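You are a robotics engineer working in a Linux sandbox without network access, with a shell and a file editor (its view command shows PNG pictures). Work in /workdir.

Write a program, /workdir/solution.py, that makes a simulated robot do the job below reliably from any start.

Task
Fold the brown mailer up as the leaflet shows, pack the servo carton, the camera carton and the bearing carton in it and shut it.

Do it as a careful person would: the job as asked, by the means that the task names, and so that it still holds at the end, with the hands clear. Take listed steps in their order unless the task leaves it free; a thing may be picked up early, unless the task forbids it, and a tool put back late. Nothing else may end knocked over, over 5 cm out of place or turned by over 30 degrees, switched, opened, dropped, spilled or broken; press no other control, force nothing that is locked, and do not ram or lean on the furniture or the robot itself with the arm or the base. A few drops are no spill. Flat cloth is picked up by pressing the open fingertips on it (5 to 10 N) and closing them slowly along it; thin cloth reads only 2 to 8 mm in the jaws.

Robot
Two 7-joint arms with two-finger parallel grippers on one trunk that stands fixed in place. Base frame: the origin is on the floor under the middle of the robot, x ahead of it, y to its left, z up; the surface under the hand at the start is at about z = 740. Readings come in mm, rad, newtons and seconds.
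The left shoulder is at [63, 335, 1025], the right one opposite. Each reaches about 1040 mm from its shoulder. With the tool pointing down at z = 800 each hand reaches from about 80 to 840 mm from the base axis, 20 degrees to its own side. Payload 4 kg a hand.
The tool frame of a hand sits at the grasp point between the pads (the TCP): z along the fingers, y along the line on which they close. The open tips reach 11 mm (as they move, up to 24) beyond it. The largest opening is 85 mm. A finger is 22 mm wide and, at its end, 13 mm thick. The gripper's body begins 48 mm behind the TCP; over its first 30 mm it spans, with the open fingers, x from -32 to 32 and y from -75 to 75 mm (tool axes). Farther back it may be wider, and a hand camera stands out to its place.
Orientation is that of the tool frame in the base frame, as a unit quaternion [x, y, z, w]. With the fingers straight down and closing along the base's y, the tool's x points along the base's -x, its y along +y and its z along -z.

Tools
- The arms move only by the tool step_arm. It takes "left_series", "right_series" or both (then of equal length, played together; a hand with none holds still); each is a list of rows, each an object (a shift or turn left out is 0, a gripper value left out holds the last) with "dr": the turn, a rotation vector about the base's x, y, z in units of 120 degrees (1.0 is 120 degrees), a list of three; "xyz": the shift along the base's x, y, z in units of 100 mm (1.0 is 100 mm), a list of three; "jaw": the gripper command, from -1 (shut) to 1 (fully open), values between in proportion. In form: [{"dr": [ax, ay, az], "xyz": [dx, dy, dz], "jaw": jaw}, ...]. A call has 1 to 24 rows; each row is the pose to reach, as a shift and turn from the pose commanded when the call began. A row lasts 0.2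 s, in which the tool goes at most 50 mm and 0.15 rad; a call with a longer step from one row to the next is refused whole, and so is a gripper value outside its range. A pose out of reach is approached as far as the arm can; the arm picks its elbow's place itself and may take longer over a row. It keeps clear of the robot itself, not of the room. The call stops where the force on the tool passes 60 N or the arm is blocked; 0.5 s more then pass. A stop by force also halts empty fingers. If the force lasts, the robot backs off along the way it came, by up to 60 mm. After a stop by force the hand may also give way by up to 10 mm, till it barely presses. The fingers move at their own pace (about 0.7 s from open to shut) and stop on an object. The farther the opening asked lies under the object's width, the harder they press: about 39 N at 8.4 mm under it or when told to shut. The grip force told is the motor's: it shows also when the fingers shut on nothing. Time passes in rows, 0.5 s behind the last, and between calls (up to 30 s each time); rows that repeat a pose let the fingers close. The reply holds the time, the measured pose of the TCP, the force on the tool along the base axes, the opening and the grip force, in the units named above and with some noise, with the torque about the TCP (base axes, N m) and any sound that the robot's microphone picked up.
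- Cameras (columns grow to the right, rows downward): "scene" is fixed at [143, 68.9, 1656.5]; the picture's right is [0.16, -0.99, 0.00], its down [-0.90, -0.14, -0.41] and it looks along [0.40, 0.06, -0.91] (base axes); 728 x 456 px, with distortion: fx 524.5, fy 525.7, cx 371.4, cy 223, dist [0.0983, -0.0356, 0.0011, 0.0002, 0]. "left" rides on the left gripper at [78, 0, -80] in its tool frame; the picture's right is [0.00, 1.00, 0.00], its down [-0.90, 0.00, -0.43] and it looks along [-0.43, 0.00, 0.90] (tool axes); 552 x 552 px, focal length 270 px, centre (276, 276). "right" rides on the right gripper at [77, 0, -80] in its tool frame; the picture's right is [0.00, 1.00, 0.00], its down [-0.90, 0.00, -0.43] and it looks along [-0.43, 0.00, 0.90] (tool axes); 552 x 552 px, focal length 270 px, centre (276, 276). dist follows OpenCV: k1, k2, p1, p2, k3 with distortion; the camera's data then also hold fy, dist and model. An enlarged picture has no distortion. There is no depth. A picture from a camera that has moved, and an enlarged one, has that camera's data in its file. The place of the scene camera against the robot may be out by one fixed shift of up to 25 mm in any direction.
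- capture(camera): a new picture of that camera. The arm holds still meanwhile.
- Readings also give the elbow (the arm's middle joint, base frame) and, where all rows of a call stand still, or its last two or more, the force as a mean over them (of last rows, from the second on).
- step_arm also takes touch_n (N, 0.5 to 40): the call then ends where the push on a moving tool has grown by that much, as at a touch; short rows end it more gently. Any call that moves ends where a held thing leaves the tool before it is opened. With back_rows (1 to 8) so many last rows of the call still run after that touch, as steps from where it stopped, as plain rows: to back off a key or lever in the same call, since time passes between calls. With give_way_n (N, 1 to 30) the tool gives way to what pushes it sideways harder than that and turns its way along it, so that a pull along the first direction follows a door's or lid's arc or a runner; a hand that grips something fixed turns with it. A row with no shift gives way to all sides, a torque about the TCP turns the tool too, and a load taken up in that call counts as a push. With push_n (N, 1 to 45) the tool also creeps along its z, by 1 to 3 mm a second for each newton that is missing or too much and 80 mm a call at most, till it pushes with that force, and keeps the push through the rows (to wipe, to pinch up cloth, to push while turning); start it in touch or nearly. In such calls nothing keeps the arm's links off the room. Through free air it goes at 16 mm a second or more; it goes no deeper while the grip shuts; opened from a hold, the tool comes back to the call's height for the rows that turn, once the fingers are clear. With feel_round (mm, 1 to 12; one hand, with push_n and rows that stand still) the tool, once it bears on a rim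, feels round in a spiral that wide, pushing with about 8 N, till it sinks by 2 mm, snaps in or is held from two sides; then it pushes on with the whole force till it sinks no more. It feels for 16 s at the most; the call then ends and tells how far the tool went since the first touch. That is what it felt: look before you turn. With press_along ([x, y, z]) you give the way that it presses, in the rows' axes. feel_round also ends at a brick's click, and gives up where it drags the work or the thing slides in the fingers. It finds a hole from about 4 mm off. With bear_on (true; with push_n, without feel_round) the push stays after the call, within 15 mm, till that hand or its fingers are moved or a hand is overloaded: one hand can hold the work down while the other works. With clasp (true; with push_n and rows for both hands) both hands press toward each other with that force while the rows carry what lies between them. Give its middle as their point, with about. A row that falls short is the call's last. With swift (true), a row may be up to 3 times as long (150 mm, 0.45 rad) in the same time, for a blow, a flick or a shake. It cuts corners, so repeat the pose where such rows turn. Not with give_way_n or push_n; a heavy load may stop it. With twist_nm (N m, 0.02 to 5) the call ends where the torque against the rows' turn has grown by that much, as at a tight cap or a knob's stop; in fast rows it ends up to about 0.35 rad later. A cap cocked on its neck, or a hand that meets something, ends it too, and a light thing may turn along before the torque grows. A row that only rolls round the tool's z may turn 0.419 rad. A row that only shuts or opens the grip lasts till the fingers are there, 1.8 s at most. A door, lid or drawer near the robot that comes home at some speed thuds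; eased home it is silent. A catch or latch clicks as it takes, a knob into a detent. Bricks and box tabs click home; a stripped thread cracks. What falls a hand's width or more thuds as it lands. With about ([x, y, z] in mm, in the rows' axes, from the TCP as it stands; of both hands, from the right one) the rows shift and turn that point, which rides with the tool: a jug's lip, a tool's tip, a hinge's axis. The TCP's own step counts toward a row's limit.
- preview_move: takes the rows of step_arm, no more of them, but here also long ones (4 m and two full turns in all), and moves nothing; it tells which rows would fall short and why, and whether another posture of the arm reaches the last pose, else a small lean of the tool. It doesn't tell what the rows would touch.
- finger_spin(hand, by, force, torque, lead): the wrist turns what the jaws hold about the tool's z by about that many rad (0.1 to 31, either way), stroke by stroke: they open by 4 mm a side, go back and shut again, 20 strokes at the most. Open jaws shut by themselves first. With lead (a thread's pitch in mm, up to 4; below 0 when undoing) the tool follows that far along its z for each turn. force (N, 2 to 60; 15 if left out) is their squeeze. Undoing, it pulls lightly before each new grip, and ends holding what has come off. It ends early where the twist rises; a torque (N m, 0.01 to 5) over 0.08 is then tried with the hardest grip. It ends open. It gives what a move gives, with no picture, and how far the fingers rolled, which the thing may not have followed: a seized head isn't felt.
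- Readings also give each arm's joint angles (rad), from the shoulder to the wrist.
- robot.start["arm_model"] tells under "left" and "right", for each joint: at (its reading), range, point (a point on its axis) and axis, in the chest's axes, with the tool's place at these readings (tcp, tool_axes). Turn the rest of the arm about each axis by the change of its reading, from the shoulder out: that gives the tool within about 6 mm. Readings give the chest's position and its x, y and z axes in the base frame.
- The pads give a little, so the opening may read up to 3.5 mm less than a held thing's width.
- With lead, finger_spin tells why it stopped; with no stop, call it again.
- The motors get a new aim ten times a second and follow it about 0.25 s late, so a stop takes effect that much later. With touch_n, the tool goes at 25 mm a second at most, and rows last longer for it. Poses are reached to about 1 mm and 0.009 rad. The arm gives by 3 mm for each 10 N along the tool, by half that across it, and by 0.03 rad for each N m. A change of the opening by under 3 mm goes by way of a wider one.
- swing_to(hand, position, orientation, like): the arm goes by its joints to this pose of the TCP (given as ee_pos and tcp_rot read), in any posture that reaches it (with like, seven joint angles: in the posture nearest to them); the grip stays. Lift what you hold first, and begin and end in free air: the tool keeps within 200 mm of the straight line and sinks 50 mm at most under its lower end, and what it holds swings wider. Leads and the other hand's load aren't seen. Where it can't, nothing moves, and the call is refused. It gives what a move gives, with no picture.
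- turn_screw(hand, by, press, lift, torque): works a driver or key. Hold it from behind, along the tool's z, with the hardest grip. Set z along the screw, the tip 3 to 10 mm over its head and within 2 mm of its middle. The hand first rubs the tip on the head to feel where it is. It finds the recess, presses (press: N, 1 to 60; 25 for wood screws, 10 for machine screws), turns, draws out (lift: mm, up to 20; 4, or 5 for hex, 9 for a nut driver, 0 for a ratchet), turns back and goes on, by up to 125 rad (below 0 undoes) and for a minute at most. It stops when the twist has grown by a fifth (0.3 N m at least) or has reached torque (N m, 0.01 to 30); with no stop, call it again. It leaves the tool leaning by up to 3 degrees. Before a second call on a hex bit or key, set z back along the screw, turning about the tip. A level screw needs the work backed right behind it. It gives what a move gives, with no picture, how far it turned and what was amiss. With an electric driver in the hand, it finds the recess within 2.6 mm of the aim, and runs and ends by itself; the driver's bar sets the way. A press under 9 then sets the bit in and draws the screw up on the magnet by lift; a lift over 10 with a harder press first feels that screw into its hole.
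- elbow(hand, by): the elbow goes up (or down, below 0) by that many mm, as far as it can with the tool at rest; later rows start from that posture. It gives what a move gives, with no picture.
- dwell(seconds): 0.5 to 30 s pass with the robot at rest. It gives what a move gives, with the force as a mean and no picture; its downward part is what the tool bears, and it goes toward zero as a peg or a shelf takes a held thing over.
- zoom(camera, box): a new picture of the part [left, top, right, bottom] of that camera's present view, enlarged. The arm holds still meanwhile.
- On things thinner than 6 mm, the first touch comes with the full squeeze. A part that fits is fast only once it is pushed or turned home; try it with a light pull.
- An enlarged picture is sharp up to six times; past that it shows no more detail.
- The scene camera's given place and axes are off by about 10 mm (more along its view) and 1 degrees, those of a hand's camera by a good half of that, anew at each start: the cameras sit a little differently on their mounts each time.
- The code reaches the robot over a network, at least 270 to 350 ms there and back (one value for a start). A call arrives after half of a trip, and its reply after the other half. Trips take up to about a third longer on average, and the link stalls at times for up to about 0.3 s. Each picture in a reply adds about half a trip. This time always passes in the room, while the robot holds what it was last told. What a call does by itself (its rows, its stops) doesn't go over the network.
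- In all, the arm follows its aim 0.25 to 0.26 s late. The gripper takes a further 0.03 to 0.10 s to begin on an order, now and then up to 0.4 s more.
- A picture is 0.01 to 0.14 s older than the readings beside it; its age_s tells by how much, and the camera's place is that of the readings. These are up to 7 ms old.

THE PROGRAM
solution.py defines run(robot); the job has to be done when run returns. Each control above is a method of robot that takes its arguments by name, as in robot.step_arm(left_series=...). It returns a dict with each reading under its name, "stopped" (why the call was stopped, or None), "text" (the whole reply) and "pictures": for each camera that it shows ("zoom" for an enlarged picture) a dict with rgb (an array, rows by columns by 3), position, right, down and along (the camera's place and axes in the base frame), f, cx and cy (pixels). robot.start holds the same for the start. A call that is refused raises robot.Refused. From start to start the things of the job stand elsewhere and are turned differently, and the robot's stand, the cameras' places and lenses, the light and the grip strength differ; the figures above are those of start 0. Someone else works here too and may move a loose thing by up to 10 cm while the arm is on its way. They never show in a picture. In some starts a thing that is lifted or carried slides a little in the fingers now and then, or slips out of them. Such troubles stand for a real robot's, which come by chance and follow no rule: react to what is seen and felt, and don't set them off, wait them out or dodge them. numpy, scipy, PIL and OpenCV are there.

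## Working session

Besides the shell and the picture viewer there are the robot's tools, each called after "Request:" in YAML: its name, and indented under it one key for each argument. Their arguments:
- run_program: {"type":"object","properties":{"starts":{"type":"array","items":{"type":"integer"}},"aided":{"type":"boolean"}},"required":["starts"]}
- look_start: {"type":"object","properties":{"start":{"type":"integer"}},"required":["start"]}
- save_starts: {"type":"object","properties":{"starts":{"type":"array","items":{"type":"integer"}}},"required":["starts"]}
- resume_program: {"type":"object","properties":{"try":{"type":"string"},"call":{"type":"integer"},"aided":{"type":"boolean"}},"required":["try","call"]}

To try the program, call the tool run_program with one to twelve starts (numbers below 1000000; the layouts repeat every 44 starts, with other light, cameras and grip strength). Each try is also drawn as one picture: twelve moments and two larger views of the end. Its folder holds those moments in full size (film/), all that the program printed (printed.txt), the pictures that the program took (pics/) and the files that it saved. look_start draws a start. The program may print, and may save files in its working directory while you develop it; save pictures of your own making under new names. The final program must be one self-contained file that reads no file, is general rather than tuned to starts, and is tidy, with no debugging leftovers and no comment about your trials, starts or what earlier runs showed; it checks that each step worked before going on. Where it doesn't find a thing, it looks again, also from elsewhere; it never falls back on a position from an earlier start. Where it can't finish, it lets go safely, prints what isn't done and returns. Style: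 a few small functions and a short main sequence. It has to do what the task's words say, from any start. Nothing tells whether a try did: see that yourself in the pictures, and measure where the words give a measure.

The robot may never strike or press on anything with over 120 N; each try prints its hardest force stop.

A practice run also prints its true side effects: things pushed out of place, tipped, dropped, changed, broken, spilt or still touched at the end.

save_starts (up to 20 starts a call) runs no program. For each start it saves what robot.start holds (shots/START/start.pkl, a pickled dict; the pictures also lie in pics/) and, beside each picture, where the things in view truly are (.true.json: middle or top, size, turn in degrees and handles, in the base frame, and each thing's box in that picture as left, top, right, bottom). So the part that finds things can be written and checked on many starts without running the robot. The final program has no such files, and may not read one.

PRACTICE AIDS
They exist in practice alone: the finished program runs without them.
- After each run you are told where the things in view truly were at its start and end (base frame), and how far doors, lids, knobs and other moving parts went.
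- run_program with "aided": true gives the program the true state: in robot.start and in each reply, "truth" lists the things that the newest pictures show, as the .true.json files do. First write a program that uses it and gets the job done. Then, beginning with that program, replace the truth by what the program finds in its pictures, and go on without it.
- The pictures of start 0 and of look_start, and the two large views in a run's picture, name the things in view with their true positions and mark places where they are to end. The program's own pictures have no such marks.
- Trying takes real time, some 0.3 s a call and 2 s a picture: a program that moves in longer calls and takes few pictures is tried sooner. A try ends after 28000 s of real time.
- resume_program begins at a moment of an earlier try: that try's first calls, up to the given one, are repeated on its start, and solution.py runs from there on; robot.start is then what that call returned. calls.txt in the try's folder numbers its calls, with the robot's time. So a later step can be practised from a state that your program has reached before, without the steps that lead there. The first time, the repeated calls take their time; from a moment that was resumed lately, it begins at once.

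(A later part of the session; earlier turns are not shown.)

```bash
cd /workdir; cat dev/src/b_vision.py
```

```text
# ---------------------------------------------------------------- seeing

CARD, MAT = 1, -1


class Camera:
    """What is learnt about a camera: the shift and turn of its mount, the shift of its arm's
    readings, and its colour cast."""
    DOUBT = [4, 4, 8, .5, .5, .5, 1.5, 1.5, 1.5]

    def __init__(self):
        self.error, self.cast = np.zeros(9), 0.0


class View:
    """A picture, with its pixels sorted into brown card, blue mat and all else."""

    def __init__(self, picture, camera):
        self.picture, self.camera = picture, camera
        self.axes = np.array([picture['right'], picture['down'], picture['along']])
        self.rgb = cv2.GaussianBlur(np.float32(picture['rgb']), (0, 0), .7) + 4
        self.warmth = self.rgb[..., 0] - self.rgb[..., 2]
        self.sort_pixels()

    def sort_pixels(self):
        red, green, blue = np.moveaxis(np.log(self.rgb), 2, 0)
        self.tint, self.greenness = red - blue - self.camera.cast, green - (red + blue) / 2
        plain = (abs(self.greenness - .04) < .12) & (self.rgb.max(2) > 30)
        warm = self.tint > np.where(self.rgb[..., 0] > 250, .1, .2)
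        self.kind = np.float32(CARD * (plain & warm & (self.tint < 1.2))
                               + MAT * (plain & (self.tint < -.1) & (self.tint > -.8)))

    def local(self, points):
        mount, twist, arm = self.camera.error.reshape(3, 3)
        return (points + (TABLE + arm - self.picture['position'])) @ (turn(twist) @ self.axes).T + mount

    def project(self, points):
        picture, local = self.picture, self.local(points)
        x, y = np.moveaxis(local[..., :2] / np.maximum(local[..., 2:], 10), -1, 0)
        if 'dist' in picture:
            k1, k2, p1, p2, k3 = picture['dist']
            r2 = np.minimum(x * x + y * y, 1.5)
            gain = 1 + r2 * (k1 + r2 * (k2 + r2 * k3))
            x, y = (x * gain + 2 * p1 * x * y + p2 * (r2 + 2 * x * x),
                    y * gain + 2 * p2 * x * y + p1 * (r2 + 2 * y * y))
        return np.stack([picture['cx'] + picture['f'] * x,
                         picture['cy'] + picture.get('fy', picture['f']) * y], -1) - .5

    def cover(self, outlines):
        """The pixels that these outlines fill."""
        mask = np.zeros(self.kind.shape, np.uint8)
        for outline in outlines:
            cv2.fillPoly(mask, [np.int32(self.project(outline) * 16)], 1, shift=4)
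        return mask


def read(image, pixels, smooth=False):
    """The image's values at rows of pixels; 0 outside it."""
    return cv2.remap(image, np.float32(pixels), None, cv2.INTER_LINEAR if smooth else cv2.INTER_NEAREST)


def search(views, mailer, spots):
    """Of these places, the one where most of the mailer's edges have card inside and mat outside."""
    inner, outer, scores = mailer.rim(-10)[::6], mailer.rim(14)[::6], []
    for some in np.array_split(spots, len(spots) // 4000 + 1):
        pairs = [read(view.kind, view.project(place(inner, some)))
                 - read(view.kind, view.project(place(outer, some))) for view in views]
        scores.append((np.hstack(pairs) == CARD - MAT).sum(1))
    return spots[np.hstack(scores).argmax()]


def match_edges(view, mailer, reach):
    """Looks for the step from card to mat near each point of the mailer's expected silhouette.
    Gives the points found, the way out at each, where the step lies that way and how sure it is,
    and the share of the points in sight that were found."""
    points, beside, above = (place(mailer.rim(*by), mailer.spot) for by in ((0, 0), (1, 0), (0, 1)))
    pixels = view.project(points)
    tangent = view.project(points + np.cross(above - points, beside - points)) - pixels
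    way = tangent[:, ::-1] * (1, -1) / (np.linalg.norm(tangent, axis=1, keepdims=True) + 1e-9)
    mask = np.float32(view.cover(mailer.outlines()))
    way *= np.diff(read(mask, pixels[:, None] + vec(3, -3)[:, None] * way[:, None]))
    line = pixels[:, None] + np.arange(-reach - 3, reach + 4)[:, None] * way[:, None]
    kind, warmth = (np.lib.stride_tricks.sliding_window_view(values, 7, 1)
                    for values in (read(view.kind, line), read(view.warmth, line, True)))
    step = (kind[..., 0] == CARD) & (kind[..., 6] == MAT)
    strength = step * (warmth[..., :3].sum(2) - warmth[..., 4:].sum(2))
    best = (strength * np.exp(-np.linspace(-1, 1, 2 * reach + 1) ** 2 / 2)).argmax(1)
    found = np.flatnonzero(strength.max(1) > 40)
    profile = warmth[found, best[found]]
    card_share = ((profile - profile[:, 6:]) / (profile[:, :1] - profile[:, 6:])).clip(0, 1)
    thickness = abs(((view.project(above) - pixels) * way).sum(1))[found]
    offset = best[found] - reach - 3.5 + card_share.sum(1) - thickness
    noise = np.hypot(.5, .5 * view.picture['f'] / view.local(points[found])[:, 2])
    in_sight = way.any(1) & (kind[:, reach, [0, 6]] != 0).all(1)
    return found, way[found], (pixels[found] * way[found]).sum(1) + offset, noise, in_sight.sum()


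def fit(views, mailer, cameras=(), reaches=(14, 14, 8, 8, 4, 3, 3)):
    """Moves and bends the mailer, and corrects these cameras, till its edges match the views.
    Gives the share of the visible edges that match, and how far off its place may be."""
    def put(values):
        mailer.spot = values[:3]
        mailer.angles = dict(zip(CREASES, values[3:]))
        for camera, error in zip(cameras, values[3 + len(CREASES):].reshape(-1, 9)):
            camera.error = error

    def misses(values):
        put(values)
        points = place(mailer.rim(), mailer.spot)
        return np.hstack([((view.project(points[found]) * way).sum(1) - seen) / noise
                          for view, (found, way, seen, noise, _) in zip(views, matches)])

    values = expected = np.hstack([mailer.spot, [mailer.angles[name] for name in CREASES],
                                   *[camera.error for camera in cameras]])
    doubt = np.hstack([5, 5, 2, [mailer.doubt[name] for name in CREASES], Camera.DOUBT * len(cameras)])
    for reach in reaches:
        matches = [match_edges(view, mailer, reach) for view in views]
        miss = misses(values)
        slopes = np.stack([(misses(values + .01 * unit) - miss) / .01 for unit in np.eye(len(values))], 1)
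        weighted = slopes.T / (1 + (3 * miss / reach) ** 2)
        spread = np.linalg.inv(weighted @ slopes + np.diag(doubt ** -2))
        values = values - spread @ (weighted @ miss + (values - expected) / doubt ** 2)
        put(values)
    matched = (abs(miss) < 2.5).sum() / max(sum(match[4] for match in matches), 30)
    return matched, np.sqrt(np.diag(spread)[:3] @ (1, 1, 4))


def likeliest_angle(views, mailer, crease, angles):
    """The angle of this crease at which the mailer covers the most card and the least mat."""
    def overlap(angle):
        outlines = Mailer(*mailer.spot, mailer.angles | {crease: angle}).outlines()
        return sum((view.kind * view.cover(outlines)).sum() for view in views)
    return max(angles, key=overlap)


def learn_casts(views, mailer):
    """Sets each camera's colour cast from the tints of the blank and of the mat around it."""
    inner, outer = (place(mailer.rim(out), mailer.spot) for out in (-10, 14))
    for camera in {view.camera for view in views}:
        tints = np.hstack([read(view.tint, view.project(np.stack([inner, outer])))
                           for view in views if view.camera is camera])
        card, mat = tints[:, (tints[0] > .1) & (tints[1] < .1) & (tints[1] != 0)]
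        if len(mat) > 30:
            camera.cast += (np.median(card) + 2 * np.median(mat)) / 3
    for view in views:
        view.sort_pixels()


# ---------------------------------------------------------------- the table and the cartons

CELL = 5
MAP_X, MAP_Y = np.arange(100, 950, CELL), np.arange(-450, 700, CELL)
MAP = grid(MAP_X, MAP_Y, [0]).reshape(len(MAP_X), len(MAP_Y), 3)
CARTONS = {'camera': (46, 46, 16), 'bearing': (50, 36, 16), 'servo': (56, 42, 21)}


def cells(points):
    return (points[..., 1::-1] - (MAP_Y[0], MAP_X[0])) / CELL


def patches(outlines):
    """The map's cells under these outlines."""
    mask = np.zeros(MAP.shape[:2], np.uint8)
    for outline in outlines:
        cv2.fillPoly(mask, [np.int32(cells(outline).round())], 1)
    return mask


def depth_in(mask):
    """How far each cell lies inside the mask; below 0 outside it."""
    inside, outside = (cv2.distanceTransform(np.uint8(part), cv2.DIST_L2, 5) for part in (mask > 0, mask == 0))
    return (inside - outside) * CELL


def distance_to(spot):
    return np.linalg.norm(MAP[..., :2] - spot[:2], axis=2)


def mat_seen(views, mailer):
    """The cells where the mat is bare or lies under the mailer, and the mat's front edge."""
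    square = np.ones((5, 5), np.uint8)
    bare = np.max([cv2.morphologyEx(np.uint8(read(view.kind, view.project(MAP)) == MAT), cv2.MORPH_OPEN, square)
                   for view in views], 0)
    _, parts = cv2.connectedComponents(cv2.morphologyEx(bare | patches(mailer.outlines()), cv2.MORPH_CLOSE, square))
    mat = parts == parts.flat[distance_to(mailer.spot).argmin()]
    front = MAP_X[((mat & bare).sum(1) > 30).argmax()]
    return mat & (MAP[..., 0] >= front), front


def carton_pixels(view, mailer, name):
    """1 where the view shows this carton's colour, 0.5 for white and grey, -1 for other things."""
    tint, greenness = view.tint, view.greenness
    on_mailer = (cv2.dilate(view.cover(mailer.outlines()), np.ones((5, 5))) > 0) & (tint > .2) & (tint < 1)
    colours = {'camera': (greenness > .14) & (tint < -.15),
               'bearing': (abs(greenness - .15) < .3) & (tint > .25) & ~on_mailer,
               'servo': (greenness < -.14) & (tint < .1)}
    other = (view.kind == MAT) | on_mailer | np.any(list(colours.values()), 0)
    return np.float32(np.where(colours[name], 1, np.where(other, -1, .5)) * (view.rgb.max(2) > 35))


def carton_corners(name):
    length, width, height = CARTONS[name]
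    return grid((-length / 2, length / 2), (-width / 2, width / 2), (0, height))


def find_carton(views, mailer, name, within):
    """The place of a carton whose middle lies in these cells of the map, or None."""
    images = [carton_pixels(view, mailer, name) for view in views]
    tops = np.array([read(image, view.project(MAP + (0, 0, CARTONS[name][2])))
                     for view, image in zip(views, images)])
    colour = np.float32((tops == 1).sum(0) / np.maximum((tops != 0).sum(0), 1))
    small, middle, large = (cv2.boxFilter(colour, -1, (n, n), normalize=False) for n in (7, 17, 27))
    island = (small / 49 - 3 * (large - middle) / 440) * within
    if island.max() < .2:
        return None

    def overlap(spot):
        total = 0
        for view, image in zip(views, images):
            corners = view.project(place(carton_corners(name), spot)) * 2
            (left, top), (right, bottom) = np.int32(corners.min(0) - 2), np.int32(corners.max(0) + 3)
            if max(right - left, bottom - top) < 600:
                mask = np.zeros((bottom - top, right - left), np.uint8)
                cv2.fillConvexPoly(mask, cv2.convexHull(np.int32((corners - (left, top)) * 16)), 1, shift=4)
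                part = cv2.warpAffine(image, np.float32([[2, 0, -left], [0, 2, -top]]), mask.shape[::-1])
                total += (part * mask).sum()
        return total

    spot = MAP.reshape(-1, 3)[island.argmax()]
    spot = max(spot + grid((-8, 0, 8), (-8, 0, 8), range(0, 180, 15)), key=overlap)
    for size in (4, 3, 2, 1.5, 1, .5):
        spot = max(spot + size * grid((0, -1, 1), (0, -1, 1), (0, -1.5, 1.5)), key=overlap)
    return Frame(*spot)
```

```bash
cd /workdir; cat dev/src/c_hands.py dev/src/d_plan.py
```

```text
# ---------------------------------------------------------------- moving

ELBOW_OUT = [-.45, .5, -1.0, 1.5, .45, 1.4, 2.5]
MAX_ROLL = 198


def tip_length(gap):
    """How far the fingertips reach beyond the tool's origin."""
    return np.interp(gap, [0, 21, 43, 64, 85], [24.1, 24.1, 22, 17.9, 11.2])


def tool_axes(q):
    return turn((-q[4], q[3], 0)) @ turn((0, 0, q[5])) @ np.diag([1, -1, -1])


def wrist(q):
    return q[:3] - 334 * tool_axes(q)[:, 2]


def shoulder(side):
    return vec(60, 335 * side, 1025) - TABLE


def roll(side, q):
    """Roughly the angle of the wrist's last joint at this pose, but for whole turns."""
    x, y, _ = wrist(q) - shoulder(side)
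    return side * (np.degrees(np.arctan2(y, x)) - q[5]) - 22


class Hand:
    """One arm, moved through fingertip poses."""

    def __init__(self, rig, name):
        self.rig, self.name, self.side = rig, name, SIDE[name]
        self.other = None
        self.bearing = 0
        self.aim = pose(0, 0, 0, gap=min(self.reading('opening'), 85))
        self.sync()

    def reading(self, key):
        return self.rig.reply[f'{self.name}_{key}']

    def force(self):
        return vec(*(self.rig.reply.get(f'{self.name}_mean force') or self.reading('wrist_force')))

    def is_free(self):
        return np.linalg.norm(self.force()) < 2.5

    def tool_frame(self, q):
        axes = tool_axes(q)
        return q[:3] + self.origin() - axes[:, 2] * tip_length(q[6]), axes

    def origin(self):
        return TABLE + self.rig.cameras[self.name].error[6:]

    def measured(self):
        axes = Rotation.from_quat(self.reading('tcp_rot')).as_matrix()
        back, gap = -axes[:, 2], self.aim[6]
        slant = max(np.hypot(*back[:2]), 1e-9)
        lean = back[:2] / slant * np.degrees(np.arctan2(slant, back[2]))
        x, y, _ = turn((-lean[1], lean[0], 0)).T @ axes[:, 0]
        tip = self.reading('ee_pos') - self.origin() - back * tip_length(gap)
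        return pose(*tip, *lean, np.degrees(np.arctan2(y, x)), gap)

    def sync(self):
        self.aim = self.measured()

    def rows(self, way, mm):
        """The way cut into steps of at most so many mm."""
        rows, start = [], self.aim
        for end in way:
            end = pose(*end[:5], start[5] + wrap(end[5] - start[5]), end[6])
            length = np.linalg.norm(self.tool_frame(end)[0] - self.tool_frame(start)[0])
            angle = np.hypot(*(end - start)[3:5]) + abs(end - start)[5]
            rows += list(np.linspace(start, end, int(max(length / mm, angle / 8)) + 2)[1:])
            start = end
        return rows

    def play(self, rows, **options):
        origin, axes = self.tool_frame(self.aim)
        series = [{'xyz': list((position - origin) / 100),
                   'dr': list(Rotation.from_matrix(turned @ axes.T).as_rotvec(degrees=True) / 120),
                   'jaw': float(np.clip(q[6] / 42.5 - 1, -1, 1))}
                  for q, (position, turned) in zip(rows, map(self.tool_frame, rows))]
        self.aim = rows[-1]
        return self.rig.call('step_arm', **{f'{self.name}_series': series}, **options)['stopped']

    def move(self, *way, mm=45, rest=0, sync=True):
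        """Goes through the poses and rests for so many rows. Tells whether it got through.
        With sync off, the way goes on from the pose last asked for, which keeps up a push."""
        self.bearing = 0
        if sync and self.is_free():
            self.sync()
        rows = self.rows(way, mm)
        rows += rows[-1:] * rest
        stops = 0
        while rows:
            some, rows = rows[:24], rows[24:]
            why = self.play(some)
            if why:
                self.sync()
                stops += 1
                row = re.search(r'row (\d+)', why)
                if stops > 3 or not row or not ('held thing' in why or self.other.name in why):
                    return False
                self.other.keep_bearing()
                rows = self.rows(some[int(row.group(1)) - 1:] + rows, 45)
        if self.is_free() and abs(wrap(self.measured() - self.aim)).max() > 4:
            self.sync()
        return True

    def by(self, x=0, y=0, z=0, **options):
        if self.is_free():
            self.sync()
        return self.move(self.aim + shift(x, y, z), **options)

    def travel(self, q, height=0, **options):
        """Goes to a pose by way of this height, rolling whichever way round the wrist allows."""
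        self.sync()
        height = max(height, q[2])
        start, end = self.aim + shift(z=max(height - self.aim[2], 0)), q + shift(z=height - q[2])
        end[5] = start[5] + wrap(end[5] - start[5])
        joint = np.degrees(self.reading('joint angles')[6])
        ahead = joint + wrap(roll(self.side, start) - joint) + roll(self.side, end) - roll(self.side, start)
        if abs(ahead) > MAX_ROLL:
            end[5] += 360 * self.side * np.sign(ahead)
        return self.move(*np.linspace(start, end, 4), q, **options)

    def swing(self, q):
        """Goes to a pose in free air with the elbow out, however the arm was wound before."""
        position, axes = self.tool_frame(q)
        self.rig.call('swing_to', hand=self.name, position=list(position), like=ELBOW_OUT,
                      orientation=list(Rotation.from_matrix(axes).as_quat()))
        self.sync()

    def bear(self, force):
        """Presses down and keeps pressing while the other hand works."""
        self.play([self.aim] * 6, push_n=force, press_along=[0, 0, -1], bear_on=True)
        self.bearing = force

    def keep_bearing(self):
        if self.force()[2] < .6 * self.bearing:
            self.sync()
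            self.bear(self.bearing)

    def let_go(self, height):
        """Takes the fingers straight up from what they press on."""
        self.bearing = 0
        self.rig.call('step_arm', **{f'{self.name}_series': [{'xyz': [0, 0, .4]}]})
        self.sync()
        self.move(self.aim + shift(z=max(height - self.aim[2], 0)))


class Rig:
    """The robot, its newest readings and what it knows of the mailer."""

    def __init__(self, robot):
        self.robot, self.reply = robot, robot.start
        self.cameras = {name: Camera() for name in ('left', 'right', 'scene')}
        self.left, self.right = self.hands = Hand(self, 'left'), Hand(self, 'right')
        self.left.other, self.right.other = self.right, self.left
        self.mailer, self.cartons, self.table = Mailer(0, 0, 0), {}, None
        self.clicks = 0

    def call(self, tool, **arguments):
        reply = getattr(self.robot, tool)(**arguments)
        if 'left_ee_pos' in reply:
            self.reply = reply
        self.clicks += 'click' in reply['text']
        return reply

    def wait(self, seconds):
        self.call('dwell', seconds=seconds)

    def view(self, camera):
        return View(self.call('capture', camera=camera)['pictures'][camera], self.cameras[camera])


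# ---------------------------------------------------------------- choosing where to work

def strain(side, poses, spots):
    """By how many mm these poses in the mailer's frame lie beyond an arm's easy reach."""
    wrists = place([wrist(pose(*q)) for q in poses], spots)
    reach = np.linalg.norm(wrists - shoulder(side), axis=-1)
    return np.max([265 - reach, reach - 700, 175 - wrists[..., 0], 0 * reach], 0).max(-1)


class Table:
    """Where things can stand on the mat, and where the blank has room, which is also off its front edge."""

    def __init__(self, mat, front, cartons):
        for carton in cartons:
            mat = mat | (distance_to(carton.spot) < 42)
        self.mat = cv2.morphologyEx(np.uint8(mat), cv2.MORPH_CLOSE, np.ones((7, 7), np.uint8))
        self.support = depth_in(self.mat)
        self.room = depth_in(self.mat | (abs(MAP[..., 0] - (front + 180) / 2) < (front - 140) / 2))

    @staticmethod
    def lack(depth, points, spots):
        """By how many mm these points in the mailer's frame lack 8 mm of this support or room."""
        found = read(depth, cells(place([(x, y, 0) for x, y in points], np.reshape(spots, (-1, 3)))), True)
        return np.maximum(8 - found, 0).max(1)


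BLANK_CORNERS = [(x, s * y) for s in (1, -1) for x, y in (
    (-112, 100), (-94, 132), (-46, 213), (0, 214), (46, 213), (120, 130), (187, 129), (260, 66), (266, 0))]


def place_for_sides(table):
    """Where the sides are folded and the mailer is packed and shut."""
    spots = grid(range(430, 530, 5), range(60, 280, 5), (8, 12, 16))
    cost = (table.lack(table.support, [(-52, 87), (-52, -87), (-24, 238), (-24, -238)], spots)
            + table.lack(table.room, [(50, 214), (50, -214), (150, 130), (150, -130), (130, 0)], spots)
            + strain(1, [(33, 82, 15, -37)], spots)
            + strain(-1, [(19, -10, 80, -8), (-9, 16, 80, -8), (94, -15, 150, 0, -22), (-22, -15, 124, 0, -8)], spots)
            + table.lack(table.support, [(-60, -345), (60, -345)], spots) * .15
            + abs(spots - (465, 145, 12)) @ (.08, .03, .3))
    return spots[cost.argmin()]


def place_for_back(table, near):
    """Where the back wall is raised, which needs room beyond the tuck."""
    spots = grid(range(320, 480, 5), range(40, 290, 10), range(0, 50, 5))
    cost = (table.lack(table.support, [(-45, 87), (-45, -87), (-30, -190), (300, -30), (300, 50)], spots)
            + table.lack(table.room, BLANK_CORNERS, spots)
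            + strain(1, [(284, 10, 0), (-98, 15, 108, -26)], spots)
            + strain(-1, [(5, -10, 0), (0, -190, 0, 0, -25)], spots)
            + abs(spots - (430, near[1], 5)) @ (.03, .05, .1))
    return spots[cost.argmin()]


def way_between(table, start, end):
    """Places through which the blank gets from one place to another, brushing against the least."""
    def way(bow, turning):
        share = np.linspace(0, 1, 13)[:, None]
        middles = np.array([place([(60, 0, 0)], spot)[0, :2] for spot in (start, end)])
        middle = middles[0] + share * (middles[1] - middles[0]) + sin(180 * share) * bow
        yaw = start[2] + share * turning
        return np.hstack([middle - 60 * np.hstack([cos(yaw), sin(yaw)]), yaw])

    def cost(option):
        spots = way(*option)
        return (table.lack(table.room, BLANK_CORNERS, spots).sum() + table.lack(table.support, [(30, 0)], spots).sum()
                + strain(-1, [(-53, 0, 50)], spots).max() + .05 * np.hypot(*option[0]) + .2 * abs(option[1]))

    short = wrap(end[2] - start[2])
    bows = grid(range(-100, 61, 20), range(-100, 101, 20))
    return way(*min(itertools.product(bows, (short, short - 360 * np.sign(short))), key=cost))


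def roles_for_front(rig):
    """The hand that folds the front wall, and how far to the mailer's left the other holds it."""
    def cost(option):
        hand, y = option
        s, spot = np.sign(y), rig.mailer.spot
        apart = [hand.side * (work[1] - hold[1]) for work, hold in (
            place([(-100, -30 * s, 0), (30, 20 * s, 0)], spot), place([(-20, -45 * s, 0), (0, y, 0)], spot))]
        return (strain(hand.side, [(-130, -30 * s, 0), (15, -45 * s, 25)], spot)
                + strain(-hand.side, [(30, 20 * s, 0), (0, y, 0)], spot)
                + rig.table.lack(rig.table.support, [(-40, y * 1.05), (40, y * 1.05)], spot)[0]
                + .3 * np.maximum(60 - vec(*apart), 0).sum() - .05 * abs(y))
    return min(itertools.product(rig.hands, (180, -180, 135, -135)), key=cost)


def parking(table, cartons, spots):
    """New places for the cartons that lie where the blank goes on these spots or the hands work."""
    blank = np.array([(x, y, 0) for x, y in BLANK_CORNERS[:9] + BLANK_CORNERS[:8:-1]])
    hands = (place(grid((-170, -110), (-50, 50), [0])[[0, 1, 3, 2]], spots[0]),
             place(grid((-100, 100), (-245, 245), [0])[[0, 1, 3, 2]], spots[-1]))
    clear = -depth_in(patches([*place(blank, spots), *hands]))
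    reach = np.linalg.norm(MAP + (0, 0, 345) - shoulder(-1), axis=2)
    ease = np.min([clear - 40, table.support - 28, 700 - reach, reach - 280, MAP[..., 0] - 230], 0)
    places, moves = {name: carton.spot for name, carton in cartons.items()}, {}
    for name in sorted(places, key=lambda name: ease.flat[distance_to(places[name]).argmin()]):
        here = distance_to(places[name])
        apart = np.min([distance_to(spot) for other, spot in places.items() if other != name], 0) - 80
        if min(apart.flat[here.argmin()], clear.flat[here.argmin()] - 40, 700 - reach.flat[here.argmin()]) < 0:
            best = (np.minimum(np.minimum(ease, apart), 12) - .02 * here).argmax()
            places[name] = moves[name] = MAP.reshape(-1, 3)[best]
    return moves
```

```bash
cd /workdir; cat dev/steps.py
```

```text
DOWN = [0, 0, -1]
def shift(x=0, y=0, z=0): return vec(x, y, z, 0, 0, 0, 0)
def anchor(h):
    p, R = h.frame(h.aim)
    try: h.rig.call('swing_to', hand=h.name, position=list(p), orientation=list(Rot.from_matrix(R).as_quat()), like=list(h.read('joint angles')))
    except h.rig.robot.Refused: print('no anchor')
def press(h, q, force=24, z=90, level=None):
    """fingertips down on the card"""
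    lean = np.hypot(*q[3:5]); q = q.copy(); q[2] = (2 + 11 * sin(lean) if level is None else level) + 8
    h.travel(q, z)
    h.by(dz=-8, mm=4)
    h.bear(force)
def let_go(h, z=90):
    h.bearing = 0
    h.rig.call('step_arm', **{h.name + '_series': [{'xyz': [0, 0, .4]}]}); h.sync()
    q = h.aim.copy(); q[2] = z
    if h.move(q): h.move(q)
def stand_by(h, z=150):
    h.travel(pose(330, 150 + h.side * 270, z, az=180), z)
def lift_edge(g, h, B, out, hinge, length, along, az, top=60, force=14):
    """out: unit (x, y) from the hinge to the free edge"""
    out = vec(*out); side = vec(-out[1], out[0]) * along; d = B.dir(*out)
    q0 = B.at(*(out * (hinge + length + 11) + side), 0, 0, 0, az)
    def arc(a, f): return q0 + shift(*(-d * (length * (1 - cos(a)) + f * cos(a))), (length - .3 * f) * sin(a) - sink * cos(2 * a).clip(0))
    sink = 1.5
    h.travel(arc(0, -7) + shift(z=7), 90)
    h.move(arc(0, -7), mm=2, rest=2); g.show('down', h, 'none')
    push = 5
    for _ in range(5):
        h.move(arc(0, push), mm=4, rest=3, sync=False); f = h.force()[:2] @ d; fz = h.force()[2]; g.show('pre %.0f %.1f' % (push, sink), h, 'none')
        if f > force - 2 and fz > 1.5: break
        push += np.clip(force - f, 0, 7) / 1.2
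        sink += np.clip(4 - fz, 0, 3) / 2
    h.move(*[arc(a, push) for a in np.arange(3, top + 1, 3)], sync=False); g.show('lift', h)
    h.move(arc(top, -5), arc(top - 30, -25), sync=False); h.sync()
def sweep_way(B, out, hinge, length, along, az, lean, overlap, angles):
    out = vec(*out); side = vec(-out[1], out[0]) * along; way = []
    for a in angles:
        r = length - overlap
        u = r * cos(a) + sin(a) + overlap * max(cos(a + lean), 0) / cos(lean); z = 1 + r * sin(a) - cos(a)
        way.append(B.at(*(out * (hinge + u + 11 * cos(lean)) + side), z - 11 * sin(lean), *(out * lean), az))
    return way
def fold_front(g, h, B, y, top=152):
    K='FW LFE RFE'
    W=lambda *a: sweep_way(B,(-1,0),51,61,-y,180,0,15,a)
    h.travel(W(22)[0]+shift(*B.dir(-8,0)),60)
    h.move(*W(*range(24,143,6)),rest=2); g.show('138',h,K)
    h.move(*W(144,top),sync=False); g.call('dwell',seconds=15); g.show(top,h,K)
    h.move(*W(140,125,110,95,80,70),sync=False); h.by(dz=60); g.show('rel',h,K)
def carry(g, h, B, T, y, az):
    h.travel(B.at(-53,y,42,0,0,az,45),100)
    h.move(B.at(-53,y,42,0,0,az,0),rest=3); g.show('pinch',h,'FW')
    h.move(B.at(-53,y,50,0,0,az,0),T.at(-53,y,50,0,0,az,0),T.at(-53,y,42,0,0,az,0),mm=20,sync=False); g.show('carried',h,'FW')
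    h.move(T.at(-53,y,42,0,0,az,30),rest=2); h.by(dz=50)
def raise_back(g, h, B, y=-20):
    K='L BW TF LBE RBE FW'
    h.travel(B.at(238, y, 11, 0, 0, 90, 60), 100)
    h.move(B.at(211.4, y, 28, 0, 0, 90, 60), mm=5)
    h.move(B.at(211.4, y, 28, 0, 0, 90, 0), rest=3, sync=False); g.show('pinch', h, K)
    def P(a, gap=0):
        lean = -np.clip((a - 85) / 2.2, 0, 26); r = 160.2 + np.interp(a, [0, 10, 45], [0, 2, 0])
        return B.at(51 + r * cos(a) + 27 * sin(lean), y, 1 + r * sin(a) + 27 * cos(lean), lean, 0, 90, gap)
    h.move(*[P(a) for a in [3,6,9,12,16,*range(20,143,7),144,149]], sync=False); g.call('dwell',seconds=20); g.show('arc', h, K)
    h.move(*[P(a) for a in range(132,84,-7)], sync=False)
    h.move(P(86, 60), rest=2); h.by(dz=45); g.show('rel', h, K)
def fold_ear(g, h, B, sx, wall=82, top=155, rho=30):
    sy = h.side; K = 'FW BW L ' + ('L' if sy > 0 else 'R') + ('BE' if sx > 0 else 'FE')
    def P(a, back=0):
        inward = vec(-sx * sin(wall), 0, cos(wall))
        c = vec(sx * (51 + 22 * cos(wall)), sy * 84.6, 1 + 22 * sin(wall)) + rho * (cos(a) * vec(0, sy, 0) + sin(a) * inward)
        c += (1 + back) * (sin(a) * vec(0, sy, 0) - cos(a) * inward)
        c += vec(sx * 11 * np.clip(3 * cos(a), -1, 1), sy * 8, 0)
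        return B.at(c[0], c[1], 17, 0, sy * 45, 180)
    q = P(0, 18); far = q + shift(*B.dir(0, sy * 50), 30)
    h.travel(far, 110); h.move(q)
    h.move(*[P(b) for b in np.linspace(0, top, 20)], sync=False); g.call('dwell', seconds=8); g.show('ear', h, K)
    h.move(*[P(b) for b in np.linspace(top, 90, 5)], P(90, 35), sync=False); g.show('rel', h, K)
    h.by(*B.dir(0, sy * 40), 50)
def angle(g, name): return g.truth['brown mailer ' + name]['now']
def walls(g):
    L,R=g.left,g.right; B=g.box()
    R.move(pose(350,-150,250))
    press(L,B.at(30,20,0,0,0,0,70)); B=g.box()
    for _ in range(3):
        lift_edge(g,R,g.box(),(-1,0),51,61,30,180); g.show('holder',L)
        if angle(g,'front wall')>15: break
    else: return
    let_go(L,40)
    press(L,B.at(0,180,0,0,0,90,65),z=40); g.show('hold',L)
    fold_front(g,R,g.box(),-45)
    let_go(L); stand_by(L)
    carry(g,R,g.box(),Box(415,150,0),-35,90)
    B=g.box()
    press(R,B.at(5,-10,0,0,0,180,70)); g.show('hold',R)
    B=g.box(); L.travel(B.at(260,130,100))
    lift_edge(g,L,B,(1,0),211.4,54.6,10,180); g.show('holder',R)
    if 0.05<angle(g,'tuck flap')<15: return
    L.by(dz=60); L.move(B.at(200,200,100))
    let_go(R)
    press(R,B.at(0,-190,0,0,-25,90,65)); g.show('hold',R)
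    raise_back(g,L,g.box())
    L.travel(B.at(0,260,200,0,20),240)
    let_go(R); L.move(B.at(-60,260,200))
    carry(g,R,g.box(),Box(465,145,12),-35,90)
    return True
def hold_base(g, o):
    press(o,g.box().at(-3,15*o.side,0,0,15*o.side,180,0),z=130); g.show('hold',o)
def ears(g, h):
    fold_ear(g,h,g.box(),1)
    fold_ear(g,h,g.box(),-1)
def unclamp(g, h):
    q=h.aim.copy(); q[6]=30; h.move(q,rest=2,sync=False); h.by(*g.box().dir(0,h.side*10),70); g.show('rel',h,side_keys(h))
def square(g, h):
    s=h.side; B=g.box(); K='FW BW L'
    P=lambda x,y,z: B.at(x,s*y,z,0,s*45,180)
    h.travel(P(-88,72,40),90); h.move(P(-61,72,40),mm=6,rest=1); g.show('front',h,K)
    h.move(P(-88,72,40),P(-88,170,70),P(125,190,110),P(125,112,110)); g.show('behind',h,K)
    h.move(P(54,112,110),mm=10,rest=1); g.show('back',h,K)
    h.move(P(100,112,110),P(100,190,110),mm=15); g.show('rel',h,K)
def side_keys(h): return ' '.join(['FW BW']+[h.name[0].upper()+k for k in ('OW','WT','IW','FE','BE')])
def raise_side(g, h):
    s=h.side; K=side_keys(h)
    lift_edge(g,h,g.box(),(0,s),150.5,61.5,24*s,-90*s); g.show('lifted',h,K)
    B=g.box()
    def P(a,gap=0):
        m=(a+90)/2
        return B.at(-10,s*(87.2+60.6*cos(a)+5.4*cos(m)),1+60.6*sin(a)+5.4*sin(m)+28-2*sin(a),0,0,180,gap)
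    h.travel(B.at(-10,s*181,11,0,0,180,70),60)
    h.move(P(0,70),mm=5); h.move(P(0),rest=3,sync=False); g.show('pinch',h,K)
    h.move(*[P(a) for a in range(5,91,5)],rest=2,sync=False); g.show('up',h,K)
    h.move(P(75),P(60),P(60,50),rest=2,sync=False); h.by(dz=55); g.show('rel',h,K)
def roll_side(g, h):
    s=h.side; K=side_keys(h); B=g.box()
    def fork(u,z,lean,gap):
        return B.at(-8,s*(87.2+u+gap/2*cos(lean)),z-gap/2*sin(lean),0,s*lean,180,gap)
    def push(a): return fork(101*cos(a)+10,1+101*sin(a)-8,40,0)
    def roll(a):
        lean=np.interp(a,[60,90,135,170],[40,30,15,0]); back=np.interp(a,[40,60],[11.3,0])
        u=-5.4*sin(a/2)-35*sin(a)+cos(a)+back*cos(lean); z=61.6+5.4*cos(a/2)+35*cos(a)+sin(a)-back*sin(lean)
        room=np.interp(a,[90,135],[9,1.5])
        return fork(u,z,lean,np.interp(a,[15,55],[0,1])*(room-u)/cos(lean))
    h.travel(fork(135,50,40,0),150)
    h.move(*[push(a) for a in range(35,91,5)],rest=1); g.show('push',h,K)
    for a0,a in ((0,60),(60,90),(90,135),(135,180)):
        h.move(*[roll(b) for b in np.linspace(a0,a,15)[1:]],rest=1,sync=False); g.show('roll %d'%a,h,K)
    q=roll(180); q[6]=0
    h.move(q,rest=3,sync=False); g.show('squeeze',h,K)
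def lock_side(g, h):
    s=h.side; K=side_keys(h); B=g.box(); T=-37
    P=lambda x,z,l,gap: B.at(x,s*(88.2-gap/2),z,l,0,180,gap)
    h.move(P(-8,28,0,16),P(33,32,T,16),P(33,22,T,12),rest=2,sync=False); g.show('tilt',h,K)
    for z in (14,11,8,5,2):
        h.move(P(33,z,T,12),rest=2,mm=2,sync=False); g.show('z %d'%z,h,K)
        if h.force()[2]>16: break
    h.move(P(33,z,T,0)+shift(*B.dir(0,-s*3.7)),rest=3,sync=False); g.show('sq',h,K)
    h.move(P(33,z,T,14),rest=3,sync=False); g.show('op',h,K)
    g.call('dwell',seconds=1); g.show('wait',h,K)
    h.move(P(33,30,T,20),P(-8,90,0,30),sync=False); g.show('rel',h,K)
def retire(h):
    B=h.rig.box(); h.travel(B.at(-20,h.side*220,140,0,10*h.side),140)
def swap(g, holder):
    o=g.left if holder is g.right else g.right
    let_go(o,130); retire(o); hold_base(g,holder)
LK='BW FW L TF LLW RLW'
def hold_ridge(g, h, x=-15):
    s=h.side; B=g.box(); P=lambda x,y,z: B.at(x,s*y,z,0,s*18,90*s,30)
    h.move(P(-25,220,140)); h.move(P(-25,105,100),P(-25,93,69))
    press(h,P(x,93,0),force=20,z=69,level=61); g.show('ridge',h,LK)
def crease(g, h, tip, hinge, last, dwell):
    """tip(x, v, gap): the pose with the rear pad's edge at x, v beyond the flap's crease"""
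    def push(a):
        x=np.interp(a,[20,45,100,130],hinge); pad=x-38*sin(a)+np.interp(a,[75,100,130],[11.3,0,-3])
        gap=np.interp(a,[20,60],[0,1])*(hinge[-1]+np.interp(a,[100,140],[12,1])-pad)
        return tip(pad+gap, 38*cos(a)+sin(a), gap)
    h.travel(tip(hinge[-1]+48,85,0)); h.move(tip(hinge[-1]+48,38,0))
    for a0,a1 in ((0,45),(45,90),(90,last)):
        h.move(*[push(a) for a in np.linspace(a0,a1,int(a1-a0)//4)],rest=1,sync=False); g.show('push %d'%a1,h,LK)
    if dwell:
        h.move(tip(hinge[-1]-1,-37,0),rest=1,sync=False); g.call('dwell',seconds=dwell)
        g.show('shut %.1f'%h.read('opening'),h,LK)
    h.move(*[push(a) for a in np.linspace(last-8,last*.45,10)],tip(hinge[-1]+20,80,50),sync=False); g.show('rest',h,LK)
def hold_lid(g, h):
    B=g.box(); s=h.side; P=lambda y,gap: B.at(57,s*y,83+(y-70)*.58,0,s*60,-90*s,gap)
    h.travel(B.at(20,s*220,170,0,s*60,-90*s,60)); h.move(P(150,60),P(68,60)); h.move(P(68,0),rest=3); g.show('lid held',h,LK)
def free_lid(g, h):
    B=g.box(); s=h.side; P=lambda y,gap: B.at(57,s*y,83+(y-70)*.58,0,s*60,-90*s,gap)
    h.move(P(68,40),rest=2); h.move(P(160,40))
def fold_tuck(g, h):
    B=g.box(); s=h.side
    tip=lambda x,v,gap: B.at(x-gap/2,s*10,161+v,0,0,-90*s,gap)
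    crease(g,h,tip,(50,42,47,60),112,0)
def fold_wing(g, h):
    B=g.box(); s=h.side
    tip=lambda x,v,gap: B.at(x-gap/2,s*(83.2+v),105,0,s*60,-90*s,gap)
    h.travel(B.at(20,s*200,140,0,s*60,-90*s,0))
    crease(g,h,tip,(48,45,53,57),171,0)
def shut(g, h):
    B=g.box(); s=h.side
    def P(phi,a,lean,gap,off=1,side=8):
        x=55-a*cos(phi)+off*sin(phi)-gap/2*cos(lean); z=61.6+a*sin(phi)+off*cos(phi)+gap/2*sin(lean)+11*sin(side)
        return B.at(x,s*15,z,lean,s*side,-90*s,gap)
    def shove(phi,off=0): return P(phi,88,0,0,1+11.3*sin(phi)+off,np.interp(phi,[45,80],[8,22]))
    h.travel(shove(96,16),225); g.show('behind',h,LK)
    h.move(*[shove(p) for p in np.linspace(96,43,14)],P(37,99,0,0),rest=1,sync=False); g.show('shoved',h,LK)
    h.move(P(43,89,0,46),rest=3,sync=False); g.show('fork',h,LK)
    h.move(P(43,70,-12,36),mm=3,rest=1,sync=False); g.show('tucked',h,LK)
    for a,b in ((43,33),(33,23)):
        h.move(*[P(p,70,p-55,36) for p in np.linspace(a,b,6)[1:]],rest=1,sync=False); g.show('in %d'%b,h,LK)
    h.move(P(22,70,-10,50),P(20,70,0,60),mm=4,rest=1,sync=False); g.show('open',h,LK)
    h.move(*[P(p,70,0,60) for p in np.linspace(20,-3,9)],rest=2,sync=False); g.show('down',h,LK)
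    g.call('dwell',seconds=5); h.by(dz=40); g.show('rel',h,LK)
CARTONS={'camera':(46,46,16),'bearing':(50,36,16),'servo':(56,42,21)}
def carton(g,name):
    t=g.truth[name+' carton']; B=g.box(); yaw=t['yaw']+(0 if t['size'][0]>=t['size'][1] else 90); per=90 if name=='camera' else 180
    return Box(*t['centre'][:2],(yaw-B.yaw+per/2)%per-per/2+B.yaw)
def where(g,name):
    t=g.truth[name+' carton']; print(name,g.box().local(vec(*t['centre'],0,0,t['yaw'],0))[[0,1,2,5]],t.get('tilt'))
def pack(g,h,name,x,y,drop=0):
    l,w,ht=CARTONS[name]; C=carton(g,name); z=ht-10.5
    h.travel(C.at(0,0,z,-8,0,180,w+22),70)
    h.move(C.at(0,0,z,-8,0,180,0),rest=1); print('grip',h.read('opening'))
    B=g.box(); P=lambda z,gap:B.at(x,y,z,-8,0,180,gap)
    h.gap=w; h.sync()
    q=h.aim.copy(); q[2]=72+z; q[6]=w-9
    h.move(q,P(72+z,w-9),P(z+12+drop,w-9),sync=False); h.move(P(z+2.5+drop,w-9),mm=4,sync=False); g.show('down',h,'none')
    h.move(P(z+2.5+drop,w+5),rest=2,sync=False); h.move(P(36,w+5)); g.show('up',h,'none'); where(g,name)
def nudge(g,h,x,y0,y1,lean):
    B=g.box(); P=lambda y,z:B.at(x,y,z,lean,0,180,0)
    h.move(P(y0,30),rest=1); h.move(P(y0,9),P(y1,9),mm=8,rest=1); g.show('pushed',h,'none'); h.move(P(y1-np.sign(y1-y0)*3,9),P(y1-np.sign(y1-y0)*3,95))
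def pack_all(g,h):
    pack(g,h,'camera',19,-10); nudge(g,h,19,32,-9,-8); where(g,'camera')
    pack(g,h,'bearing',-9,16); nudge(g,h,-19,-18,19,0); where(g,'bearing')
    pack(g,h,'servo',4,5,7); h.by(dz=90); g.call('capture',camera=h.name)
    for n in CARTONS: where(g,n)
def firm(g,h):
    B=g.box(); P=lambda x,z:B.at(x,h.side*30,z,0,0,-90*h.side,0)
    h.travel(P(-82,50),110); h.move(P(-61,50),mm=4,rest=2); g.show('firm',h,LK); h.move(P(-82,50),P(-82,110),sync=False); g.show('firm',h,LK)
```

```bash
cd /workdir; cat dev/base.py; echo ------; cat dev/e7.py; echo -----; cat dev/e9.py; echo ----; cat dev/e8.py; echo; cat dev/mk; cat dev/lg; cat dev/p
```

```text
import re
import numpy as np
from scipy.spatial.transform import Rotation as Rot
np.set_printoptions(precision=1, suppress=True, linewidth=200)
TABLE = 740.0
say = print
def print(*a):
    with open('log.txt', 'a') as f: say(*a, file=f)
SIDE = {'left': 1, 'right': -1}
OTHER = {'left': 'right', 'right': 'left'}
def vec(*v): return np.array(v, float)
def sin(a): return np.sin(np.radians(a))
def cos(a): return np.cos(np.radians(a))
def turn(v): return Rot.from_rotvec(np.radians(v)).as_matrix()
def attitude(lx, ly, az):
    return turn([-ly, lx, 0]) @ turn([0, 0, az]) @ np.diag([1., -1, -1])
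def tip_len(opening): return np.interp(opening, [0, 21, 43, 64, 85], [24.1, 24.1, 22, 17.9, 11.2])
def pose(x, y, z, lx=0, ly=0, az=180, gap=0): return vec(x, y, z, lx, ly, az, gap)
class Hand:
    """poses: tip x,y,z (z above table), lean x, lean y, camera azimuth, opening"""
    def __init__(s, rig, name):
        s.rig, s.name, s.side = rig, name, SIDE[name]
        s.gap, s.bearing = 85., 0
        s.sync()
    def read(s, key): return s.rig.last[s.name + '_' + key]
    def tcp(s): return vec(*s.read('ee_pos')), Rot.from_quat(s.read('tcp_rot')).as_matrix()
    def wrap(s, az): return s.side * ((s.side * az + 225) % 360 - 225)
    def measured(s):
        p, R = s.tcp(); up = -R[:, 2]
        lean = up[:2] / max(np.hypot(*up[:2]), 1e-9) * np.degrees(np.arctan2(np.hypot(*up[:2]), up[2]))
        x = turn([-lean[1], lean[0], 0]).T @ R[:, 0]
        tip = p + R[:, 2] * tip_len(s.gap) - vec(0, 0, TABLE)
        return vec(*tip, *lean, s.wrap(np.degrees(np.arctan2(x[1], x[0]))), s.gap)
    def sync(s): s.aim = s.measured()
    def force(s): return vec(*(s.rig.last.get(s.name + '_mean force') or s.read('wrist_force')))
    def frame(s, q):
        R = attitude(*q[3:6]); return q[:3] + vec(0, 0, TABLE) - R[:, 2] * tip_len(q[6]), R
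    def rows(s, way, mm):
        rows, a = [], s.aim
        for b in way:
            b = b.copy(); b[5] = s.wrap(b[5]); d = b - a
            n = int(max(np.linalg.norm(s.frame(b)[0]-s.frame(a)[0]) / mm, (np.hypot(*d[3:5]) + abs(d[5])) / 8)) + 1
            rows += [a + d * k / n for k in range(1, n + 1)]; a = b
        return rows
    def play(s, rows, **opt):
        p0, R0 = s.frame(s.aim); series = []
        for q in rows:
            p, R = s.frame(q)
            series.append({'xyz': list((p - p0) / 100), 'jaw': float(np.clip(q[6] / 42.5 - 1, -1, 1)),
                           'dr': list(Rot.from_matrix(R @ R0.T).as_rotvec(degrees=True) / 120)})
        why = s.rig.call('step_arm', **{s.name + '_series': series}, **opt)['stopped']
        s.aim, s.gap = rows[-1], rows[-1][6]
        return why
    def bear(s, force):
        s.play([s.aim] * 6, push_n=force, press_along=[0, 0, -1], bear_on=True); s.bearing = force
    def move(s, *way, mm=45, rest=0, sync=True, **opt):
        s.bearing = 0
        if sync and np.linalg.norm(s.force()) < 2.5: s.sync()
        rows = s.rows(way, mm); rows += rows[-1:] * rest; other = getattr(s.rig, OTHER[s.name]); tries = 0
        while rows:
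            chunk, rows = rows[:24], rows[24:]
            why = s.play(chunk, **opt)
            if not why: continue
            s.sync()
            if 'as was asked' in why: return True
            if 'held thing' not in why: print('STOP', s.name, why[:90], s.aim, other.measured(), other.force())
            tries += 1
            if tries > 3 or ('held thing' not in why and other.name not in why): return True
            if other.bearing and other.force()[2] < .6 * other.bearing: other.sync(); other.bear(other.bearing)
            rows = s.rows(chunk[int(re.search(r'row (\d+)', why).group(1)) - 1:] + rows, 45)
        e = s.measured() - s.aim
        if np.linalg.norm(s.force()) < 2.5 and (np.linalg.norm(e[:3]) > 4 or abs(e[3:6]).max() > 3): print('SHORT', s.name, s.aim, e); s.sync()
        return False
    def by(s, dx=0, dy=0, dz=0, **opt):
        if opt.get('sync', True) and np.linalg.norm(s.force()) < 2.5: s.sync()
        return s.move(s.aim + vec(dx, dy, dz, 0, 0, 0, 0), **opt)
    def travel(s, q, z=None, **opt):
        s.sync(); z = max(s.aim[2], q[2]) if z is None else z
        a, b = s.aim.copy(), q.copy(); a[2] = max(a[2], z); b[2] = max(z, b[2])
        return s.move(a, b, q, **opt)
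class Box:
    def __init__(s, x, y, yaw): s.x, s.y, s.yaw = x, y, yaw
    def dir(s, x, y): return vec(x * cos(s.yaw) - y * sin(s.yaw), x * sin(s.yaw) + y * cos(s.yaw))
    def at(s, x, y, z, lx=0, ly=0, az=180, gap=0):
        return vec(*(s.dir(x, y) + (s.x, s.y)), z, *s.dir(lx, ly), az + s.yaw, gap)
    def local(s, q):
        b = Box(0, 0, -s.yaw); return vec(*b.dir(q[0] - s.x, q[1] - s.y), q[2], *b.dir(*q[3:5]), q[5] - s.yaw, q[6])
class Rig:
    def __init__(s, robot):
        s.robot, s.last, s.truth, s.n = robot, robot.start, {}, 0
        s.note(robot.start)
        s.left, s.right = Hand(s, 'left'), Hand(s, 'right')
        for h in (s.left, s.right):
            h.gap = h.read('opening') if h.read('grip_force') < 5 else 0; h.sync()
    def note(s, r):
        for t in r.get('truth') or []: s.truth[t['name']] = t
    def call(s, name, **kw):
        r = getattr(s.robot, name)(**kw); s.note(r); s.n += 1
        if 'left_ee_pos' in r: s.last = r
        for l in r['text'].split('\n'):
            if 'sound' in l or 'click' in l or 'thud' in l: print('HEARD', s.n, l[:120])
        return r
    def box(s):
        m = s.truth['brown mailer']; return Box(m['centre'][0], m['centre'][1], (m['yaw'] + 90 + 180) % 360 - 180)
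    def show(s, tag, h=None, keys=''):
        short = lambda n: ''.join(w[0] for w in n.split()[2:]).upper()
        cur = s.last.get('truth') or []
        a = ' '.join(sorted('%s %.0f' % (short(t['name']), t['now']) for t in cur if 'now' in t and (short(t['name']) in keys.split() if keys else abs(t['now']) > 2)))
        m = [t for t in cur if t['name'] == 'brown mailer']; B = s.box()
        print('#%d %s' % (s.n, tag), '|', a, '|', ('box %.0f %.0f %.0f %.0f t%s' % (*m[0]['centre'], B.yaw, m[0]['tilt'])) if m else '', *((B.local(h.measured())[:3], 'F', h.force()) if h else ()))
    def peek(s, cam='scene', P=None, half=70):
        c = s.robot.start['pictures']['scene'] if cam == 'scene' and 'scene' in s.robot.start['pictures'] else s.call('capture', camera=cam)['pictures'][cam]
        B = s.box(); P = B.at(*(P or (20, 0, 40)))[:3] + vec(0, 0, TABLE)
        d = P - c['position']; z = d @ c['along']
        u = c['cx'] + c['f'] * (d @ c['right']) / z; v = c['cy'] + c['f'] * (d @ c['down']) / z
        H, W = c['rgb'].shape[:2]; u = np.clip(u, half, W - half); v = np.clip(v, half, H - half)
        return s.call('zoom', camera=cam, box=[int(u - half), int(v - half), int(u + half), int(v + half)])
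------
def run(robot):
    g=Rig(robot); L,R=g.left,g.right
    if not walls(g): return
    hold_base(g,R); ears(g,L); retire(L)
    swap(g,L); ears(g,R); square(g,R); raise_side(g,R); retire(R)
    swap(g,R); raise_side(g,L); roll_side(g,L); lock_side(g,L); retire(L)
    swap(g,L); roll_side(g,R); lock_side(g,R); retire(R)
    let_go(L,130); retire(L); g.call('capture',camera='scene'); g.show('FOLDED')
    hold_ridge(g,R); fold_tuck(g,L); g.peek('scene',(40,0,120),80); fold_wing(g,L); retire(L)
    let_go(R,130); retire(R); hold_ridge(g,L); fold_wing(g,R); g.peek('scene',(40,0,120),80)
    shut(g,R); retire(R); let_go(L,130); retire(L); g.call('capture',camera='scene'); g.show('end'); g.peek()
-----
def run(robot):
    g=Rig(robot); L,R=g.left,g.right
    g.call('capture',camera='scene'); g.call('capture',camera='right'); g.show('FOLDED')
    print([ (t['name'],t['size']) for t in g.truth.values() if 'carton' in t['name'] and 'size' in t])
    pack_all(g,R); retire(R); g.show('PACKED')
    hold_ridge(g,R,4); fold_tuck(g,L)
    fold_wing(g,L); retire(L)
    let_go(R,130); retire(R); hold_ridge(g,L); fold_wing(g,R); g.show('READY')
    shut(g,R); firm(g,R); retire(R); let_go(L,130); retire(L); g.call('capture',camera='scene'); g.show('end'); g.peek()
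----
def run(robot):
    g=Rig(robot); L,R=g.left,g.right
    g.call('capture',camera='scene'); g.show('FOLDED')
    hold_ridge(g,R,4); fold_tuck(g,L)
    fold_wing(g,L); retire(L)
    let_go(R,130); retire(R); hold_ridge(g,L); fold_wing(g,R); g.show('READY')
    shut(g,R); retire(R); let_go(L,130); retire(L); g.call('capture',camera='scene'); g.show('end'); g.peek()

#!/bin/bash
cd /workdir; cat dev/base.py dev/steps.py dev/$1.py > solution.py; python3 -m py_compile solution.py; date
#!/bin/bash
d=$(ls -d /workdir/runs/* | tail -${2:-1} | head -1); f=$(find $d -name log.txt); cut -c1-170 $f | grep -E "${1:-.}"
#!/bin/bash
r=$(ls -d /workdir/runs/* | sort -V | tail -${1:-1})
for d in $r; do echo "== $d"; cat $d/printed.txt | sed 's/; the commanded pose now lies.*//; s/the force on the tool changed by as much as was asked/touch/' | cut -c1-400; done; date
```

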